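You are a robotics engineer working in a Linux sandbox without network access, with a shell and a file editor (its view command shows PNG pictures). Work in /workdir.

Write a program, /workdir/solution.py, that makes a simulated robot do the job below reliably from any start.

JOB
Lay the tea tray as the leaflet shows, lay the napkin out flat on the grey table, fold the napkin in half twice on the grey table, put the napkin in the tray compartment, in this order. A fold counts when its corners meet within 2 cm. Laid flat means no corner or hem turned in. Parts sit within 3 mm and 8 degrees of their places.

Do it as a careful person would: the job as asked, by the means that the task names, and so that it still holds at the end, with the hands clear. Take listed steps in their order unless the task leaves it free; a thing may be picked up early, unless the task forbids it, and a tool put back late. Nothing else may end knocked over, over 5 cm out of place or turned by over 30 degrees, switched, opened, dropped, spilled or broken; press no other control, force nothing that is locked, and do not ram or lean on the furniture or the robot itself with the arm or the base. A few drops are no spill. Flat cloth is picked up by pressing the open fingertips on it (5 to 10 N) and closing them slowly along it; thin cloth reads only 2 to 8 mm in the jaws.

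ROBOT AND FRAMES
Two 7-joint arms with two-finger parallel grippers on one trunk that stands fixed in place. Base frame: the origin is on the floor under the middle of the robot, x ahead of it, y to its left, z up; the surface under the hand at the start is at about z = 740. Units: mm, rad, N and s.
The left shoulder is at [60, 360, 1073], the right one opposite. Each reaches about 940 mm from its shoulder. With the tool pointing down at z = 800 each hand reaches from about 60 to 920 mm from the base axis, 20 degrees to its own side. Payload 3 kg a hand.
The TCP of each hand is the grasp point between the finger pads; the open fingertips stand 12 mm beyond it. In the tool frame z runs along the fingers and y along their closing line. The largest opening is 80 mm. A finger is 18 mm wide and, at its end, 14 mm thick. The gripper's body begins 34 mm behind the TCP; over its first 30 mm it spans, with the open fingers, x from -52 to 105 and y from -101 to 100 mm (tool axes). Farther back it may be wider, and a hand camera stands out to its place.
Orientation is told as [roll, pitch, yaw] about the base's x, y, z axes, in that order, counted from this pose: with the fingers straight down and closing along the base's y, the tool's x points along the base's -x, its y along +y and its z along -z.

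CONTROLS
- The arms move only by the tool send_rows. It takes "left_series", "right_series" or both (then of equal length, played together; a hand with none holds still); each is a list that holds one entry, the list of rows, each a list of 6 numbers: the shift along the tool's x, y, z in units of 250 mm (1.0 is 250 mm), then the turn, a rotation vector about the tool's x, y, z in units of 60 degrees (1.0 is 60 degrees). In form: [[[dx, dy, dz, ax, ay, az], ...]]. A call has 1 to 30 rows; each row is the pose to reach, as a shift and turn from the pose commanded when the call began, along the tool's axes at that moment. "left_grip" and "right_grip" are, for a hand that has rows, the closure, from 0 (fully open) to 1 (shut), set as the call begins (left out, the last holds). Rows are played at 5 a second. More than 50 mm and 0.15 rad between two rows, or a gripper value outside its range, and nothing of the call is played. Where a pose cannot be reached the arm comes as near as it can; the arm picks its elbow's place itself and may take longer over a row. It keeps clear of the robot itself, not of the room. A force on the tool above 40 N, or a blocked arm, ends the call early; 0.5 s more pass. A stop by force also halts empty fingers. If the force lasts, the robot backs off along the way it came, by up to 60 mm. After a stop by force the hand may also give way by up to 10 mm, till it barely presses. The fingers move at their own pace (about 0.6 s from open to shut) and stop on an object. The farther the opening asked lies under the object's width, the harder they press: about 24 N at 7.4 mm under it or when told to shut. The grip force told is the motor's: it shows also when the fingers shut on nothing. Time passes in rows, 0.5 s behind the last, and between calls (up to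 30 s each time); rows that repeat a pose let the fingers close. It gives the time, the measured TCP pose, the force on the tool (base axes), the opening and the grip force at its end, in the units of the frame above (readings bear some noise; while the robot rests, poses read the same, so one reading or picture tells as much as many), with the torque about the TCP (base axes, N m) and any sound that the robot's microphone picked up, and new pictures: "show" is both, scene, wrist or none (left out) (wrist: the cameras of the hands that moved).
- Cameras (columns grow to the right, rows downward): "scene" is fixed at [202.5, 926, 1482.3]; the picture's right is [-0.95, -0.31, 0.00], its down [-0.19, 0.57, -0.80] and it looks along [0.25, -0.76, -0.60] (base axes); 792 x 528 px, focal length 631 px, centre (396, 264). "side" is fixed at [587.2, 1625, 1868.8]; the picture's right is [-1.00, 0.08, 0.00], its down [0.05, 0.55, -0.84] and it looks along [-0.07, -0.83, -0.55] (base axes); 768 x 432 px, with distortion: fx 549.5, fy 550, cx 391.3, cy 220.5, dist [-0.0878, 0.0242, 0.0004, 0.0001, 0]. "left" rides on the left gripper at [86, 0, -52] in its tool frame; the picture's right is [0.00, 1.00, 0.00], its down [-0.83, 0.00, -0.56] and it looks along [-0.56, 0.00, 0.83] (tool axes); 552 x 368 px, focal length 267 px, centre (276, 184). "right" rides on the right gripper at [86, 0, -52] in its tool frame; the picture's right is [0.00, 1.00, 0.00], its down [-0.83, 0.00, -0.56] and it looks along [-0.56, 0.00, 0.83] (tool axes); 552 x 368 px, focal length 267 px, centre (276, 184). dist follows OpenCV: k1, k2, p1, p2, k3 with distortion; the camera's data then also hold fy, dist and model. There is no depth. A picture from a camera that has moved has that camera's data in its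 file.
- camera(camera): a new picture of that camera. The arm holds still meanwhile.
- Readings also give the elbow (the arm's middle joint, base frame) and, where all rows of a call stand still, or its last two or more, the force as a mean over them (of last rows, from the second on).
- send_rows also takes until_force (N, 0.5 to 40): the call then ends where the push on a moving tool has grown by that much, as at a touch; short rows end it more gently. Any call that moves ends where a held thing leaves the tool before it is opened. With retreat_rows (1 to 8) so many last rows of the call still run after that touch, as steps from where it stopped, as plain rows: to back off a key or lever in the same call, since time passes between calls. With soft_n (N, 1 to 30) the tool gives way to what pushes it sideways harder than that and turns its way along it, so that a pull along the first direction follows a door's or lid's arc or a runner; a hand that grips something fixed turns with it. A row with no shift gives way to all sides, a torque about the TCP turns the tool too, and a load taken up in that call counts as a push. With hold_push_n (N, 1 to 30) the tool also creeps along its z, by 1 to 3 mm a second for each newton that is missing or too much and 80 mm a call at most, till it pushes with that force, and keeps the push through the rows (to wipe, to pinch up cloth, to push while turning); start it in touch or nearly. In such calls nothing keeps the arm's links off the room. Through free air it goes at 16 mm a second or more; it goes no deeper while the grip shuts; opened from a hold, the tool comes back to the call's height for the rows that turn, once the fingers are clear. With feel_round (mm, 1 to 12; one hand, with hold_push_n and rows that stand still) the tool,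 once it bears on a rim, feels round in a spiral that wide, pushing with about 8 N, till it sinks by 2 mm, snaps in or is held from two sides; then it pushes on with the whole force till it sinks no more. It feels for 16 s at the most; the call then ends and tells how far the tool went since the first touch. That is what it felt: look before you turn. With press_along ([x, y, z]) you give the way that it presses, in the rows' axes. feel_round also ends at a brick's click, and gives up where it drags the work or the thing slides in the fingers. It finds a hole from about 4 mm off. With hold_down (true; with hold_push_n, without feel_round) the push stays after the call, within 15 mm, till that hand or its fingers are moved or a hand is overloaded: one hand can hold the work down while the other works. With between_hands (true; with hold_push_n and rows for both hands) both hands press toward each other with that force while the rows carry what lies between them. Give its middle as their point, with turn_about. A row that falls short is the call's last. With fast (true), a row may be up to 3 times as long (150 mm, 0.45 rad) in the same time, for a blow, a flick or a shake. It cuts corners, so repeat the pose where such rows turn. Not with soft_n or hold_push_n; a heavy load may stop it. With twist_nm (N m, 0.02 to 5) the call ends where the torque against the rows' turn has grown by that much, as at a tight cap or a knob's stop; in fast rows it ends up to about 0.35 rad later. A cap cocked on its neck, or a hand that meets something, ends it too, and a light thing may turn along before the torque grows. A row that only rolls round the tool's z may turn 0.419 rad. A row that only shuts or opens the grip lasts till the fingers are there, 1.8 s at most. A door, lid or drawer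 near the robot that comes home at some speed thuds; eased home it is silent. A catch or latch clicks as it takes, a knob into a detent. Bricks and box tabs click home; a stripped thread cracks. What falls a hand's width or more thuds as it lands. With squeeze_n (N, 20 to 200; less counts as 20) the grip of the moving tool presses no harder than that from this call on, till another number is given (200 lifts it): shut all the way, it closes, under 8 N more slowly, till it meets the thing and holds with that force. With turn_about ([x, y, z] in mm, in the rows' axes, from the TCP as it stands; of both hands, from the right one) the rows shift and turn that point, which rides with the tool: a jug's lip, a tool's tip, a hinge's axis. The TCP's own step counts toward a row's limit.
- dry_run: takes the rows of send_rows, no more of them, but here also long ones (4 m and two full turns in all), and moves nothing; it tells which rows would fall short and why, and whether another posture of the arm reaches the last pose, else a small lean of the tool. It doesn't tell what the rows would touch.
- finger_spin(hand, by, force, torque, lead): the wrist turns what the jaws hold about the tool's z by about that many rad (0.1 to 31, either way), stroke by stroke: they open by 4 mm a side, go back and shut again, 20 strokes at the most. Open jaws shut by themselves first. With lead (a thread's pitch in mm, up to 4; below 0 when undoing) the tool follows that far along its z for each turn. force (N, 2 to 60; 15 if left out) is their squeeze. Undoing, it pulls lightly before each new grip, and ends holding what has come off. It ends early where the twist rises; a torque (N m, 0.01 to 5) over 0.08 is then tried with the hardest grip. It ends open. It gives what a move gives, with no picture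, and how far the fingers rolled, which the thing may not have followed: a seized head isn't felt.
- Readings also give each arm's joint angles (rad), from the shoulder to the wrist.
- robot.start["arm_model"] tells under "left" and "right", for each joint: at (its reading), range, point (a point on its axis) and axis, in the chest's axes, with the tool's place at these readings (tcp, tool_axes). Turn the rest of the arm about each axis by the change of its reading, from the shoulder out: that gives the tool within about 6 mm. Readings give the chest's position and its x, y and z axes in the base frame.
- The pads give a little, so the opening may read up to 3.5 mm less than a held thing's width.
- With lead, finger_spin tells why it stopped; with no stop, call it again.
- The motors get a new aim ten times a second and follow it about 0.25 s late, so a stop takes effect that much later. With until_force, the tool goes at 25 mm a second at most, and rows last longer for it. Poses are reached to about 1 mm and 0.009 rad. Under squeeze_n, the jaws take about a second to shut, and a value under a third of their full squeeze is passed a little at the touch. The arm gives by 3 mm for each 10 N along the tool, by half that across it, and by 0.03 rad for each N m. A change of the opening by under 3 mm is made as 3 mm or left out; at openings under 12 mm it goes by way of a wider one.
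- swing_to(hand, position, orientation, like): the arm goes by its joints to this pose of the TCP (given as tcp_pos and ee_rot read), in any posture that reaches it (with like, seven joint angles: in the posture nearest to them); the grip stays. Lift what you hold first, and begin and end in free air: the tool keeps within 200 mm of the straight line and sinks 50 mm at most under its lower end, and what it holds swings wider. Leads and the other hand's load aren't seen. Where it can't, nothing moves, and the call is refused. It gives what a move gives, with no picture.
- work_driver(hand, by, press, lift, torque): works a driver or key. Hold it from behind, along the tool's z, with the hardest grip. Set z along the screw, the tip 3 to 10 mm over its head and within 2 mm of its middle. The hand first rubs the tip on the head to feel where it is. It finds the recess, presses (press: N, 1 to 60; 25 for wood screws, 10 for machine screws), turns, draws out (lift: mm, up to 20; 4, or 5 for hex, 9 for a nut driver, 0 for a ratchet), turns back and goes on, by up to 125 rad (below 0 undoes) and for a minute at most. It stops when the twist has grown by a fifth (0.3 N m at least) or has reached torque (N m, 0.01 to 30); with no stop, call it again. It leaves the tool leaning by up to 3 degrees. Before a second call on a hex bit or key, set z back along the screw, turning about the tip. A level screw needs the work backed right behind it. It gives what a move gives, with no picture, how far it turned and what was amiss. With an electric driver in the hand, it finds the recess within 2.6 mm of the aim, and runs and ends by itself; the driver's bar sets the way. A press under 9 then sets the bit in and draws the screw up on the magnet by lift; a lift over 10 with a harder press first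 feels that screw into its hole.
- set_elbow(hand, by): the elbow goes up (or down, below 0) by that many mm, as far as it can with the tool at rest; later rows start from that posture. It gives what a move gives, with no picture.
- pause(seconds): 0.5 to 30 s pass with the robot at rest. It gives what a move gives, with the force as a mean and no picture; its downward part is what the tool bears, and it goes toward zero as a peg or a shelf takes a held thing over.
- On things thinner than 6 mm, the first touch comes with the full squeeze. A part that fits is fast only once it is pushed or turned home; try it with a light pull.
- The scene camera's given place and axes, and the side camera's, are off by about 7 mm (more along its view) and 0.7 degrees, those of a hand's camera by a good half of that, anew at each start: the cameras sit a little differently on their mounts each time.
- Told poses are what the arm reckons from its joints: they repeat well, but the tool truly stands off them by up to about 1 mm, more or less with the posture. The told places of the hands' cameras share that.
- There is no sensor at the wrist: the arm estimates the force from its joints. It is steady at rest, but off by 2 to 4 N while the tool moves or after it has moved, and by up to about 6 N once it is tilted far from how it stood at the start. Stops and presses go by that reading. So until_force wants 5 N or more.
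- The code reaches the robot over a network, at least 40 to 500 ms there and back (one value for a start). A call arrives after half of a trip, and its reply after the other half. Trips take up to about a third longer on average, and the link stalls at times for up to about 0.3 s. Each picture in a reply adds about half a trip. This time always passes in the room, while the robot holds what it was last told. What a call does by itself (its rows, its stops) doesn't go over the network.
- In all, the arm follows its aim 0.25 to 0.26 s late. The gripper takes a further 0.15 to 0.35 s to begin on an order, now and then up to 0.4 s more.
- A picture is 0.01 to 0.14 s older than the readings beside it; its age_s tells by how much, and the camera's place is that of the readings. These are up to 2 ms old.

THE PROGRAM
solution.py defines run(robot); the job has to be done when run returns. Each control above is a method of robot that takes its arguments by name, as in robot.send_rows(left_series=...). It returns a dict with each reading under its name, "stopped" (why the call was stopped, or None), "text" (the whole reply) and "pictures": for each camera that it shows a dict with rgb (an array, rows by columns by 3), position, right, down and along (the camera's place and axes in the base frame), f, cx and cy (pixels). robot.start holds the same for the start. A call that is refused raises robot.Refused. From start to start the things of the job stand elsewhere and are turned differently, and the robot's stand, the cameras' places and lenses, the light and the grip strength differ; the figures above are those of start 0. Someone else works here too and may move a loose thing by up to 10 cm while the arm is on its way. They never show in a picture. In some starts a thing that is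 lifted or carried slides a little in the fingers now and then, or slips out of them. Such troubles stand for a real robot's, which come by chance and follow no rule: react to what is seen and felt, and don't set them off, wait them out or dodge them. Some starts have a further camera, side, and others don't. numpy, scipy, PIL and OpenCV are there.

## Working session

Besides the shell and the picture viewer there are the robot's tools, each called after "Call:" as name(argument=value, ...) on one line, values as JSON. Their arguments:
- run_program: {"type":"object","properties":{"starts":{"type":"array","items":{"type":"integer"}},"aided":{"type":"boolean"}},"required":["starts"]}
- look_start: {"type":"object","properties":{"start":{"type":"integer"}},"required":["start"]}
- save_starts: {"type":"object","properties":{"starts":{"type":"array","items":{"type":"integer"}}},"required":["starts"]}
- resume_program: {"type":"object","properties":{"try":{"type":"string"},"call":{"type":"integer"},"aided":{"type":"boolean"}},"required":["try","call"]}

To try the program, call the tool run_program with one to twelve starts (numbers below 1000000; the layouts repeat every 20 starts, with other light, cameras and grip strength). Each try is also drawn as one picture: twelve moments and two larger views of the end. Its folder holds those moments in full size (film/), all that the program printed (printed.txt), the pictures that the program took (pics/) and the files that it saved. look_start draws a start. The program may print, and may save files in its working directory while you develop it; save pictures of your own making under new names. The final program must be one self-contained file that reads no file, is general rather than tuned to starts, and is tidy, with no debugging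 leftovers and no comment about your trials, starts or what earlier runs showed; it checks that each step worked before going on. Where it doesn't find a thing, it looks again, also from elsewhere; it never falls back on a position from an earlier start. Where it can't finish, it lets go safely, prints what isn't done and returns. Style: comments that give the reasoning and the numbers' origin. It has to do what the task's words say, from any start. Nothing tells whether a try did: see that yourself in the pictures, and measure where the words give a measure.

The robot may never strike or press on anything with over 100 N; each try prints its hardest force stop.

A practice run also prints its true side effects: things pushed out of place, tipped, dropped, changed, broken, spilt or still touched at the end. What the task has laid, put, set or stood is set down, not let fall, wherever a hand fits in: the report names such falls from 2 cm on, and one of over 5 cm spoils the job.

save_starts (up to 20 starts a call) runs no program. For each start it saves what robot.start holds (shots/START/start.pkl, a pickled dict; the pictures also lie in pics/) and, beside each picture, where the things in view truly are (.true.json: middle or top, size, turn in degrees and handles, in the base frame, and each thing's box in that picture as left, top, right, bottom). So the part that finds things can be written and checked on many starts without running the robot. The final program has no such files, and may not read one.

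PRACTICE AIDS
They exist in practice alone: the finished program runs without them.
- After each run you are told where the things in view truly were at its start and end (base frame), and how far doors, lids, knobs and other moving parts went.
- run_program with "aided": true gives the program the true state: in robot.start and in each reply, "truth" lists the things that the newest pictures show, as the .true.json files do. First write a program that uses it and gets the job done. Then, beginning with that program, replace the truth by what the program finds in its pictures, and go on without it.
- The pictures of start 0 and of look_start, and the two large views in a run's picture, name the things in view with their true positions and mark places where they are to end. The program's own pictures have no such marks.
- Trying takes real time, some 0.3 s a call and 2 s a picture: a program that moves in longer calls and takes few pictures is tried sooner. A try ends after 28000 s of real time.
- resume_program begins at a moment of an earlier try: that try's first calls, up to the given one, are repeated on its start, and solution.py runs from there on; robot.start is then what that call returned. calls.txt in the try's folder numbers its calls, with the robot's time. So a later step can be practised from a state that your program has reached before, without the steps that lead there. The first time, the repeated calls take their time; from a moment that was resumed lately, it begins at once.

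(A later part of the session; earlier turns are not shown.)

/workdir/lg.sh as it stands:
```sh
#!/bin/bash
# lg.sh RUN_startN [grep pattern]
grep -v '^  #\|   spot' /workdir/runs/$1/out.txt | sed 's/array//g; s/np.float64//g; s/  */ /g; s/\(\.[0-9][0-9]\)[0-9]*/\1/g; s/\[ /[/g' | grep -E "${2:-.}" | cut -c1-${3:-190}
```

Call:
run_program(starts=[102,103,105,107,108,110,111,114,116,117,118,119], aided=true)

```text
start 102: the program ran to its end; ended at 1422 s after 791 calls; force stops 1, the hardest at 40 N; side effects: te napkin is still touched; picture: runs/156_start102/film.png
truly, at the start (base frame, mm): tea tray middle [515.0, -254.0, 752.0], turned 79.0 degrees; clay teapot middle [615.0, 443.0, 779.0], turned 145.0 degrees; tea infuser middle [436.0, 505.0, 773.0], turned -90.0 degrees; teapot lid middle [485.0, 409.0, 763.0], turned -137.0 degrees; cup saucer middle [383.0, 351.0, 756.0], turned -161.0 degrees; tea cup middle [361.0, 426.0, 769.0], turned -144.0 degrees; napkin middle [503.0, 99.0, 762.0], its own corners [[417.0, 90.0, 741.0], [461.0, 169.0, 741.0], [540.0, 165.0, 741.0], [539.0, -22.0, 741.0]], 25% lying open; grey table top [635.0, 58.0, 740.0], turned 90.0 degrees; tray compartment top [569.0, -265.0, 748.0], turned 79.0 degrees; leaflet middle [841.0, 131.0, 873.0], turned -86.0 degrees; white parts board middle [483.0, 425.0, 744.0], turned -76.0 degrees
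truly, at the end (base frame, mm): tea tray middle [515.0, -254.0, 752.0], turned 79.0 degrees; clay teapot middle [404.0, -275.0, 779.0], turned 81.0 degrees; tea infuser middle [405.0, -275.0, 795.0], turned 159.0 degrees; teapot lid middle [405.0, -274.0, 828.0], turned 148.0 degrees; cup saucer middle [428.0, -162.0, 756.0], turned 135.0 degrees; tea cup middle [429.0, -162.0, 776.0], turned 97.0 degrees; napkin middle [475.0, 35.0, 743.0], its own corners [[570.0, -31.0, 744.0], [538.0, -44.0, 749.0], [553.0, -33.0, 745.0], [578.0, -10.0, 741.0]], 28% lying open; grey table top [635.0, 58.0, 740.0], turned 90.0 degrees; tray compartment top [569.0, -265.0, 748.0], turned 79.0 degrees; leaflet middle [841.0, 131.0, 873.0], turned -86.0 degrees; white parts board middle [483.0, 425.0, 744.0], turned -76.0 degrees
truly, parts that move: pizza box left lid wing turns from 90 (shut) to 0 (open) degrees: 0 at the start, 0 to 0 on the way, 0 at the end; pizza box left back ear turns from 90 (shut) to 0 (open) degrees: 0 at the start, 0 to 0 on the way, 0 at the end
                  ^^^^^^^^^^^^^^^^^^^^^^^^^^^^^^^^^^
RuntimeError: dev time cap

start 103: the program ran to its end; ended at 1405 s after 810 calls; force stops 1, the hardest at 40 N; side effects: te napkin is still touched; picture: runs/156_start103/film.png
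truly, at the start (base frame, mm): tea tray middle [483.0, -212.0, 752.0], turned -173.0 degrees; clay teapot middle [591.0, 406.0, 779.0], turned -15.0 degrees; tea infuser middle [464.0, 343.0, 773.0], turned 162.0 degrees; teapot lid middle [561.0, 522.0, 761.0], turned -18.0 degrees; cup saucer middle [360.0, 383.0, 756.0], turned 175.0 degrees; tea cup middle [359.0, 509.0, 769.0], turned 139.0 degrees; napkin middle [467.0, 115.0, 760.0], its own corners [[383.0, 98.0, 741.0], [424.0, 194.0, 741.0], [499.0, 193.0, 741.0], [505.0, 2.0, 741.0]], 25% lying open; grey table top [585.0, 58.0, 740.0], turned 90.0 degrees; tray compartment top [476.0, -158.0, 748.0], turned -173.0 degrees; leaflet middle [790.0, 18.0, 873.0], turned -89.0 degrees; white parts board middle [473.0, 427.0, 744.0], turned -93.0 degrees
truly, at the end (base frame, mm): tea tray middle [483.0, -212.0, 752.0], turned -173.0 degrees; clay teapot middle [539.0, -309.0, 779.0], turned -173.0 degrees; tea infuser middle [540.0, -309.0, 795.0], turned 81.0 degrees; teapot lid middle [540.0, -308.0, 828.0], turned -93.0 degrees; cup saucer middle [422.0, -323.0, 756.0], turned -36.0 degrees; tea cup middle [422.0, -323.0, 776.0], turned -6.0 degrees; napkin middle [490.0, 192.0, 743.0], its own corners [[271.0, 208.0, 741.0], [450.0, 350.0, 751.0], [692.0, 225.0, 741.0], [497.0, -24.0, 741.0]], 85% lying open; grey table top [585.0, 58.0, 740.0], turned 90.0 degrees; tray compartment top [476.0, -158.0, 748.0], turned -173.0 degrees; white parts board middle [473.0, 427.0, 744.0], turned -93.0 degrees; leaflet middle [790.0, 18.0, 873.0], turned -89.0 degrees
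                  ^^^^^^^^^^^^^^^^^^^^^^^^^^^^^^^^^^
RuntimeError: dev time cap

start 105: the program ran to its end; ended at 1144 s after 650 calls; force stops 2, the hardest at 40 N; side effects: none; picture: runs/156_start105/film.png
truly, at the start (base frame, mm): tea tray middle [496.0, -261.0, 752.0], turned 162.0 degrees; clay teapot middle [588.0, 400.0, 779.0], turned 129.0 degrees; tea infuser middle [579.0, 283.0, 773.0], turned 11.0 degrees; teapot lid middle [445.0, 288.0, 763.0], turned -94.0 degrees; cup saucer middle [316.0, 293.0, 755.0], turned 77.0 degrees; tea cup middle [376.0, 416.0, 769.0], turned -124.0 degrees; napkin middle [473.0, 58.0, 758.0], its own corners [[386.0, 35.0, 741.0], [428.0, 132.0, 741.0], [512.0, 125.0, 741.0], [511.0, -63.0, 741.0]], 25% lying open; grey table top [585.0, 8.0, 740.0], turned 90.0 degrees; tray compartment top [513.0, -208.0, 748.0], turned 162.0 degrees; leaflet middle [795.0, -63.0, 873.0], turned -86.0 degrees; white parts board middle [463.0, 329.0, 744.0], turned -94.0 degrees
truly, at the end (base frame, mm): tea tray middle [495.0, -261.0, 752.0], turned 162.0 degrees; clay teapot middle [502.0, -373.0, 779.0], turned 163.0 degrees; tea infuser middle [502.0, -374.0, 795.0], turned -85.0 degrees; teapot lid middle [502.0, -374.0, 828.0], turned 178.0 degrees; cup saucer middle [394.0, -336.0, 756.0], turned -134.0 degrees; tea cup middle [395.0, -336.0, 776.0], turned 41.0 degrees; napkin middle [503.0, -200.0, 752.0], its own corners [[601.0, -151.0, 750.0], [595.0, -150.0, 753.0], [600.0, -156.0, 755.0], [603.0, -160.0, 749.0]], 26% lying open; grey table top [585.0, 8.0, 740.0], turned 90.0 degrees; tray compartment top [513.0, -209.0, 748.0], turned 162.0 degrees; white parts board middle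 [465.0, 330.0, 744.0], turned -94.0 degrees; leaflet middle [795.0, -63.0, 873.0], turned -86.0 degrees

start 107: the program ran to its end; ended at 1079 s after 600 calls; force stops 3, the hardest at 40 N; side effects: none; picture: runs/156_start107/film.png
truly, at the start (base frame, mm): tea tray middle [424.0, -111.0, 752.0], turned 0.0 degrees; clay teapot middle [548.0, 509.0, 779.0], turned 75.0 degrees; tea infuser middle [470.0, 407.0, 773.0], turned 103.0 degrees; teapot lid middle [398.0, 429.0, 763.0], turned -111.0 degrees; cup saucer middle [320.0, 457.0, 756.0], turned -111.0 degrees; tea cup middle [324.0, 557.0, 769.0], turned -177.0 degrees; napkin middle [521.0, 92.0, 763.0], its own corners [[422.0, 74.0, 741.0], [471.0, 165.0, 741.0], [546.0, 147.0, 742.0], [569.0, -15.0, 745.0]], 24% lying open; grey table top [585.0, 108.0, 740.0], turned 90.0 degrees; tray compartment top [424.0, -166.0, 748.0], turned 0.0 degrees; leaflet middle [743.0, 182.0, 873.0], turned -86.0 degrees; white parts board middle [427.0, 463.0, 744.0], turned -111.0 degrees
truly, at the end (base frame, mm): tea tray middle [424.0, -111.0, 752.0], turned 0.0 degrees; clay teapot middle [380.0, -6.0, 779.0], turned 1.0 degrees; tea infuser middle [380.0, -5.0, 795.0], turned 31.0 degrees; teapot lid middle [379.0, -5.0, 828.0], turned 161.0 degrees; cup saucer middle [497.0, -8.0, 756.0], turned -70.0 degrees; tea cup middle [496.0, -8.0, 776.0], turned 13.0 degrees; napkin middle [420.0, -163.0, 757.0], its own corners [[370.0, -241.0, 749.0], [370.0, -238.0, 750.0], [361.0, -235.0, 749.0], [374.0, -209.0, 749.0]], 20% lying open; grey table top [585.0, 108.0, 740.0], turned 90.0 degrees; tray compartment top [424.0, -166.0, 748.0], turned 0.0 degrees; white parts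 board middle [429.0, 464.0, 744.0], turned -111.0 degrees; leaflet middle [743.0, 182.0, 873.0], turned -86.0 degrees

start 108: the program ran to its end; ended at 961 s after 624 calls; force stops 1, the hardest at 40 N; side effects: none; picture: runs/156_start108/film.png
truly, at the start (base frame, mm): tea tray middle [464.0, -320.0, 752.0], turned -3.0 degrees; clay teapot middle [594.0, 345.0, 779.0], turned 176.0 degrees; tea infuser middle [494.0, 237.0, 773.0], turned -77.0 degrees; teapot lid middle [589.0, 235.0, 763.0], turned 156.0 degrees; cup saucer middle [386.0, 255.0, 756.0], turned 158.0 degrees; tea cup middle [415.0, 402.0, 769.0], turned -160.0 degrees; napkin middle [468.0, 31.0, 763.0], its own corners [[393.0, 3.0, 741.0], [431.0, 103.0, 742.0], [495.0, 117.0, 742.0], [518.0, -91.0, 743.0]], 25% lying open; grey table top [585.0, -42.0, 740.0], turned 90.0 degrees; tray compartment top [462.0, -375.0, 748.0], turned -3.0 degrees; leaflet middle [793.0, -50.0, 873.0], turned -94.0 degrees; white parts board middle [492.0, 321.0, 744.0], turned -97.0 degrees
truly, at the end (base frame, mm): tea tray middle [465.0, -320.0, 752.0], turned -3.0 degrees; clay teapot middle [428.0, -214.0, 779.0], turned -5.0 degrees; tea infuser middle [428.0, -215.0, 795.0], turned -114.0 degrees; teapot lid middle [429.0, -216.0, 828.0], turned 88.0 degrees; cup saucer middle [543.0, -221.0, 756.0], turned -147.0 degrees; tea cup middle [543.0, -221.0, 776.0], turned 72.0 degrees; napkin middle [464.0, -372.0, 753.0], its own corners [[402.0, -286.0, 749.0], [404.0, -290.0, 757.0], [408.0, -285.0, 757.0], [407.0, -285.0, 749.0]], 24% lying open; grey table top [585.0, -42.0, 740.0], turned 90.0 degrees; tray compartment top [462.0, -375.0, 748.0], turned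 -3.0 degrees; white parts board middle [492.0, 321.0, 744.0], turned -97.0 degrees; leaflet middle [793.0, -50.0, 873.0], turned -94.0 degrees
truly, parts that move: pizza box left lid wing turns from 90 (shut) to 0 (open) degrees: 0 at the start, 0 to 0 on the way, 0 at the end; pizza box left side turns from 90 (shut) to 0 (open) degrees: 0 at the start, 0 to 0 on the way, 0 at the end; pizza box lid flap turns from 90 (shut) to 0 (open) degrees: 0 at the start, 0 to 0 on the way, 0 at the end

start 110: the program ran to its end; ended at 885 s after 465 calls; force stops 0; side effects: none; picture: runs/156_start110/film.png
truly, at the start (base frame, mm): tea tray middle [466.0, -241.0, 752.0], turned -109.0 degrees; clay teapot middle [570.0, 398.0, 779.0], turned -30.0 degrees; tea infuser middle [433.0, 413.0, 773.0], turned -92.0 degrees; teapot lid middle [431.0, 329.0, 763.0], turned -92.0 degrees; cup saucer middle [299.0, 300.0, 754.0], turned 27.0 degrees; tea cup middle [362.0, 439.0, 769.0], turned -81.0 degrees; napkin middle [432.0, -5.0, 760.0], its own corners [[351.0, -35.0, 741.0], [351.0, 61.0, 741.0], [450.0, 67.0, 741.0], [492.0, -125.0, 771.0]], 25% lying open; grey table top [585.0, 8.0, 740.0], turned 90.0 degrees; tray compartment top [414.0, -222.0, 748.0], turned -109.0 degrees
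truly, at the end (base frame, mm): tea tray middle [466.0, -241.0, 752.0], turned -109.0 degrees; clay teapot middle [578.0, -236.0, 779.0], turned -109.0 degrees; tea infuser middle [579.0, -236.0, 795.0], turned -153.0 degrees; teapot lid middle [580.0, -236.0, 828.0], turned -111.0 degrees; cup saucer middle [299.0, 300.0, 754.0], turned 27.0 degrees; tea cup middle [362.0, 439.0, 769.0], turned -81.0 degrees; napkin middle [434.0, 5.0, 758.0], its own corners [[351.0, -35.0, 741.0], [350.0, 61.0, 741.0], [446.0, 76.0, 741.0], [482.0, -84.0, 741.0]], 23% lying open; grey table top [585.0, 8.0, 740.0], turned 90.0 degrees; tray compartment top [414.0, -222.0, 748.0], turned -109.0 degrees; white parts board middle [447.0, 371.0, 744.0], turned -92.0 degrees
truly, parts that move: pizza box left front ear turns from 90 (shut) to 0 (open) degrees: 0 at the start, 0 to 0 on the way, 0 at the end; pizza box left lid wing turns from 90 (shut) to 0 (open) degrees: 0 at the start, 0 to 0 on the way, 0 at the end; pizza box left back ear turns from 90 (shut) to 0 (open) degrees: 0 at the start, 0 to 0 on the way, 0 at the end; pizza box inner wall turns from 90 (shut) to 0 (open) degrees: 0 at the start, 0 to 0 on the way, 0 at the end; pizza box wall top turns from 90 (shut) to 0 (open) degrees: 0 at the start, 0 to 0 on the way, 0 at the end
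Not done, nor what comes after it: the saucer is not in its place: the right hand does not get to its goal

start 111: the program ran to its end; ended at 1297 s after 684 calls; force stops 1, the hardest at 40 N; side effects: none; picture: runs/156_start111/film.png
truly, at the start (base frame, mm): tea tray middle [508.0, -183.0, 752.0], turned 118.0 degrees; clay teapot middle [625.0, 332.0, 777.0], turned 77.0 degrees; tea infuser middle [584.0, 501.0, 773.0], turned -174.0 degrees; teapot lid middle [458.0, 317.0, 761.0], turned -103.0 degrees; cup saucer middle [379.0, 373.0, 756.0], turned -90.0 degrees; tea cup middle [367.0, 499.0, 769.0], turned -32.0 degrees; napkin middle [575.0, 106.0, 763.0], its own corners [[494.0, 90.0, 741.0], [553.0, 167.0, 742.0], [643.0, 160.0, 741.0], [620.0, -22.0, 741.0]], 25% lying open; grey table top [635.0, 58.0, 740.0], turned 90.0 degrees; tray compartment top [557.0, -157.0, 748.0], turned 118.0 degrees; leaflet middle [844.0, -5.0, 873.0], turned -87.0 degrees; white parts board middle [477.0, 417.0, 744.0], turned -90.0 degrees
truly, at the end (base frame, mm): tea tray middle [508.0, -182.0, 752.0], turned 118.0 degrees; clay teapot middle [436.0, -268.0, 779.0], turned 119.0 degrees; tea infuser middle [437.0, -269.0, 795.0], turned 111.0 degrees; teapot lid middle [438.0, -268.0, 828.0], turned -135.0 degrees; cup saucer middle [382.0, -168.0, 756.0], turned -156.0 degrees; tea cup middle [382.0, -169.0, 776.0], turned -130.0 degrees; napkin middle [558.0, -162.0, 752.0], its own corners [[581.0, -56.0, 750.0], [581.0, -58.0, 751.0], [583.0, -59.0, 753.0], [579.0, -59.0, 749.0]], 25% lying open; grey table top [635.0, 58.0, 740.0], turned 90.0 degrees; tray compartment top [557.0, -156.0, 748.0], turned 118.0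 degrees; white parts board middle [476.0, 419.0, 744.0], turned -90.0 degrees

start 114: the program ran to its end; ended at 956 s after 589 calls; force stops 4, the hardest at 40 N; side effects: none; picture: runs/156_start114/film.png
truly, at the start (base frame, mm): tea tray middle [461.0, -254.0, 752.0], turned -140.0 degrees; clay teapot middle [557.0, 378.0, 776.0], turned 45.0 degrees; tea infuser middle [435.0, 451.0, 773.0], turned -4.0 degrees; teapot lid middle [304.0, 462.0, 763.0], turned -14.0 degrees; cup saucer middle [357.0, 383.0, 756.0], turned 85.0 degrees; tea cup middle [306.0, 591.0, 762.0], turned 98.0 degrees; napkin middle [465.0, 148.0, 761.0], its own corners [[376.0, 139.0, 741.0], [393.0, 242.0, 741.0], [484.0, 214.0, 741.0], [492.0, 15.0, 741.0]], 28% lying open; grey table top [585.0, 108.0, 740.0], turned 90.0 degrees; tray compartment top [426.0, -212.0, 748.0], turned -140.0 degrees; leaflet middle [822.0, 89.0, 873.0], turned -90.0 degrees; pizza box left side middle [634.0, 106.0, 1521.0], turned to 0.0 degrees (shut 90.0, open 0.0); pizza box left back ear middle [634.0, 217.0, 1521.0], turned to 0.0 degrees (shut 90.0, open 0.0)
truly, at the end (base frame, mm): tea tray middle [461.0, -254.0, 752.0], turned -140.0 degrees; clay teapot middle [562.0, -306.0, 779.0], turned -140.0 degrees; tea infuser middle [563.0, -306.0, 795.0], turned -127.0 degrees; teapot lid middle [562.0, -305.0, 828.0], turned -174.0 degrees; cup saucer middle [472.0, -381.0, 756.0], turned -30.0 degrees; tea cup middle [472.0, -381.0, 776.0], turned 160.0 degrees; napkin middle [423.0, -215.0, 752.0], its own corners [[531.0, -226.0, 750.0], [529.0, -218.0, 752.0], [533.0, -229.0, 754.0], [526.0, -227.0, 749.0]], 25% lying open; grey table top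 [585.0, 108.0, 740.0], turned 90.0 degrees; tray compartment top [426.0, -212.0, 748.0], turned -140.0 degrees; white parts board middle [437.0, 476.0, 744.0], turned -86.0 degrees
truly, parts that move: pizza box left side turns from 90 (shut) to 0 (open) degrees: 0 at the start, 0 to 0 on the way, 0 at the end; pizza box left back ear turns from 90 (shut) to 0 (open) degrees: 0 at the start, 0 to 0 on the way, 0 at the end; pizza box left lid wing turns from 90 (shut) to 0 (open) degrees: 0 at the start, 0 to 0 on the way, 0 at the end; pizza box lid turns from 90 (shut) to 0 (open) degrees: 0 at the start, 0 to 0 on the way, 0 at the end; pizza box left front ear turns from 90 (shut) to 0 (open) degrees: 0 at the start, 0 to 0 on the way, 0 at the end

start 116: the program ran to its end; ended at 608 s after 348 calls; force stops 0; side effects: none; picture: runs/156_start116/film.png
truly, at the start (base frame, mm): tea tray middle [548.0, -278.0, 752.0], turned -83.0 degrees; clay teapot middle [599.0, 439.0, 779.0], turned -78.0 degrees; tea infuser middle [478.0, 567.0, 764.0], turned -96.0 degrees; teapot lid middle [487.0, 422.0, 763.0], turned 174.0 degrees; cup saucer middle [339.0, 409.0, 753.0], turned -19.0 degrees; tea cup middle [400.0, 524.0, 769.0], turned 75.0 degrees; napkin middle [521.0, 157.0, 758.0], its own corners [[442.0, 133.0, 741.0], [479.0, 235.0, 741.0], [588.0, 213.0, 741.0], [569.0, 46.0, 741.0]], 23% lying open; grey table top [635.0, 108.0, 740.0], turned 90.0 degrees; tray compartment top [494.0, -285.0, 748.0], turned -83.0 degrees; leaflet middle [762.0, 125.0, 873.0], turned -90.0 degrees; white parts board middle [496.0, 441.0, 744.0], turned -97.0 degrees
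truly, at the end (base frame, mm): tea tray middle [548.0, -278.0, 752.0], turned -83.0 degrees; clay teapot middle [647.0, -221.0, 779.0], turned -81.0 degrees; tea infuser middle [647.0, -221.0, 795.0], turned 36.0 degrees; teapot lid middle [648.0, -221.0, 828.0], turned 89.0 degrees; cup saucer middle [339.0, 409.0, 753.0], turned -19.0 degrees; tea cup middle [400.0, 524.0, 769.0], turned 75.0 degrees; napkin middle [521.0, 157.0, 758.0], its own corners [[442.0, 133.0, 741.0], [479.0, 235.0, 741.0], [588.0, 213.0, 741.0], [569.0, 46.0, 741.0]], 23% lying open; grey table top [635.0, 108.0, 740.0], turned 90.0 degrees; tray compartment top [494.0, -285.0, 748.0], turned -83.0 degrees; white parts board middle [496.0, 441.0, 744.0], turned -97.0 degrees; leaflet middle [762.0, 125.0, 873.0], turned -90.0 degrees
Not done, nor what comes after it: the saucer is not in its place: it is not where the fingers came to take it

start 117: the program ran to its end; ended at 976 s after 566 calls; force stops 1, the hardest at 40 N; side effects: none; picture: runs/156_start117/film.png
truly, at the start (base frame, mm): tea tray middle [471.0, -337.0, 752.0], turned -73.0 degrees; clay teapot middle [577.0, 449.0, 779.0], turned 123.0 degrees; tea infuser middle [450.0, 445.0, 773.0], turned 44.0 degrees; teapot lid middle [533.0, 282.0, 763.0], turned 82.0 degrees; cup saucer middle [298.0, 273.0, 748.0], turned 162.0 degrees; tea cup middle [340.0, 421.0, 769.0], turned -66.0 degrees; napkin middle [511.0, 36.0, 759.0], its own corners [[425.0, 22.0, 741.0], [467.0, 114.0, 741.0], [571.0, 110.0, 741.0], [547.0, -93.0, 741.0]], 25% lying open; grey table top [585.0, 8.0, 740.0], turned 90.0 degrees; tray compartment top [419.0, -353.0, 748.0], turned -73.0 degrees;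 leaflet middle [752.0, 77.0, 873.0], turned -86.0 degrees; white parts board middle [470.0, 365.0, 744.0], turned -86.0 degrees
truly, at the end (base frame, mm): tea tray middle [472.0, -337.0, 752.0], turned -73.0 degrees; clay teapot middle [558.0, -265.0, 779.0], turned -72.0 degrees; tea infuser middle [557.0, -265.0, 795.0], turned -43.0 degrees; teapot lid middle [556.0, -264.0, 828.0], turned 1.0 degrees; cup saucer middle [593.0, -377.0, 756.0], turned -127.0 degrees; tea cup middle [593.0, -377.0, 776.0], turned -118.0 degrees; napkin middle [421.0, -355.0, 751.0], its own corners [[459.0, -254.0, 749.0], [461.0, -256.0, 752.0], [471.0, -261.0, 751.0], [463.0, -259.0, 749.0]], 26% lying open; grey table top [585.0, 8.0, 740.0], turned 90.0 degrees; tray compartment top [419.0, -353.0, 748.0], turned -73.0 degrees; white parts board middle [470.0, 365.0, 744.0], turned -86.0 degrees
truly, parts that move: pizza box left lid wing turns from 90 (shut) to 0 (open) degrees: 0 at the start, 0 to 0 on the way, 0 at the end; pizza box left front ear turns from 90 (shut) to 0 (open) degrees: 0 at the start, 0 to 0 on the way, 0 at the end; pizza box left back ear turns from 90 (shut) to 0 (open) degrees: 0 at the start, 0 to 0 on the way, 0 at the end; pizza box inner wall turns from 90 (shut) to 0 (open) degrees: 0 at the start, 0 to 0 on the way, 0 at the end; pizza box lid flap turns from 90 (shut) to 0 (open) degrees: 0 at the start, 0 to 0 on the way, 0 at the end

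start 118: the program ran to its end; ended at 1431 s after 874 calls; force stops 0; side effects: none; picture: runs/156_start118/film.png
truly, at the start (base frame, mm): tea tray middle [530.0, -303.0, 752.0], turned 163.0 degrees; clay teapot middle [626.0, 448.0, 779.0], turned -149.0 degrees; tea infuser middle [468.0, 487.0, 773.0], turned -1.0 degrees; teapot lid middle [492.0, 336.0, 763.0], turned 88.0 degrees; cup saucer middle [415.0, 356.0, 756.0], turned -87.0 degrees; tea cup middle [338.0, 418.0, 763.0], turned -44.0 degrees; napkin middle [519.0, 101.0, 761.0], its own corners [[428.0, 97.0, 741.0], [463.0, 196.0, 741.0], [545.0, 165.0, 741.0], [595.0, -29.0, 741.0]], 28% lying open; grey table top [635.0, 58.0, 740.0], turned 90.0 degrees; tray compartment top [546.0, -251.0, 748.0], turned 163.0 degrees; white parts board middle [510.0, 405.0, 744.0], turned -87.0 degrees; leaflet middle [842.0, 112.0, 873.0], turned -84.0 degrees
truly, at the end (base frame, mm): tea tray middle [530.0, -303.0, 752.0], turned 163.0 degrees; clay teapot middle [539.0, -415.0, 779.0], turned 166.0 degrees; tea infuser middle [540.0, -414.0, 795.0], turned -114.0 degrees; teapot lid middle [540.0, -413.0, 828.0], turned -10.0 degrees; cup saucer middle [429.0, -380.0, 756.0], turned -50.0 degrees; tea cup middle [429.0, -380.0, 776.0], turned -166.0 degrees; napkin middle [511.0, 53.0, 743.0], its own corners [[733.0, 45.0, 741.0], [483.0, -118.0, 741.0], [294.0, 47.0, 751.0], [511.0, 281.0, 741.0]], 90% lying open; grey table top [635.0, 58.0, 740.0], turned 90.0 degrees; tray compartment top [546.0, -251.0, 748.0], turned 163.0 degrees; white parts board middle [510.0, 405.0, 744.0], turned -87.0 degrees; leaflet middle [844.0, 112.0, 873.0], turned -84.0 degrees
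truly, parts that move: pizza box left lid wing turns from 90 (shut) to 0 (open) degrees: 0 at the start, 0 to 0 on the way, 0 at the end
                  ^^^^^^^^^^^^^^^^^^^^^^^^^^^^^^^^^^
RuntimeError: dev time cap

start 119: the program ran to its end; ended at 1523 s after 831 calls; force stops 1, the hardest at 40 N; side effects: te napkin is still touched; picture: runs/156_start119/film.png
truly, at the start (base frame, mm): tea tray middle [524.0, -216.0, 752.0], turned -18.0 degrees; clay teapot middle [631.0, 501.0, 779.0], turned -66.0 degrees; tea infuser middle [521.0, 491.0, 773.0], turned 128.0 degrees; teapot lid middle [529.0, 355.0, 763.0], turned -90.0 degrees; cup saucer middle [441.0, 325.0, 756.0], turned -135.0 degrees; tea cup middle [397.0, 487.0, 769.0], turned 76.0 degrees; napkin middle [580.0, 80.0, 761.0], its own corners [[489.0, 76.0, 741.0], [540.0, 165.0, 741.0], [642.0, 133.0, 775.0], [579.0, -32.0, 741.0]], 27% lying open; grey table top [635.0, 58.0, 740.0], turned 90.0 degrees; tray compartment top [507.0, -268.0, 748.0], turned -18.0 degrees; leaflet middle [810.0, 97.0, 873.0], turned -90.0 degrees; white parts board middle [509.0, 410.0, 744.0], turned -85.0 degrees
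truly, at the end (base frame, mm): tea tray middle [524.0, -216.0, 752.0], turned -18.0 degrees; clay teapot middle [515.0, -104.0, 779.0], turned -18.0 degrees; tea infuser middle [514.0, -104.0, 795.0], turned 70.0 degrees; teapot lid middle [514.0, -103.0, 828.0], turned -113.0 degrees; cup saucer middle [625.0, -139.0, 756.0], turned -165.0 degrees; tea cup middle [625.0, -138.0, 776.0], turned -64.0 degrees; napkin middle [351.0, 104.0, 727.0], its own corners [[545.0, 65.0, 743.0], [359.0, -45.0, 741.0], [262.0, 117.0, 577.0], [367.0, 307.0, 741.0]], 64% lying open; grey table top [635.0, 58.0, 740.0], turned 90.0 degrees; tray compartment top [507.0, -268.0, 748.0], turned -18.0 degrees; white parts board middle [505.0, 450.0, 744.0], turned -85.0 degrees
                  ^^^^^^^^^^^^^^^^^^^^^^^^^^^^^^^^^^
RuntimeError: dev time cap
```

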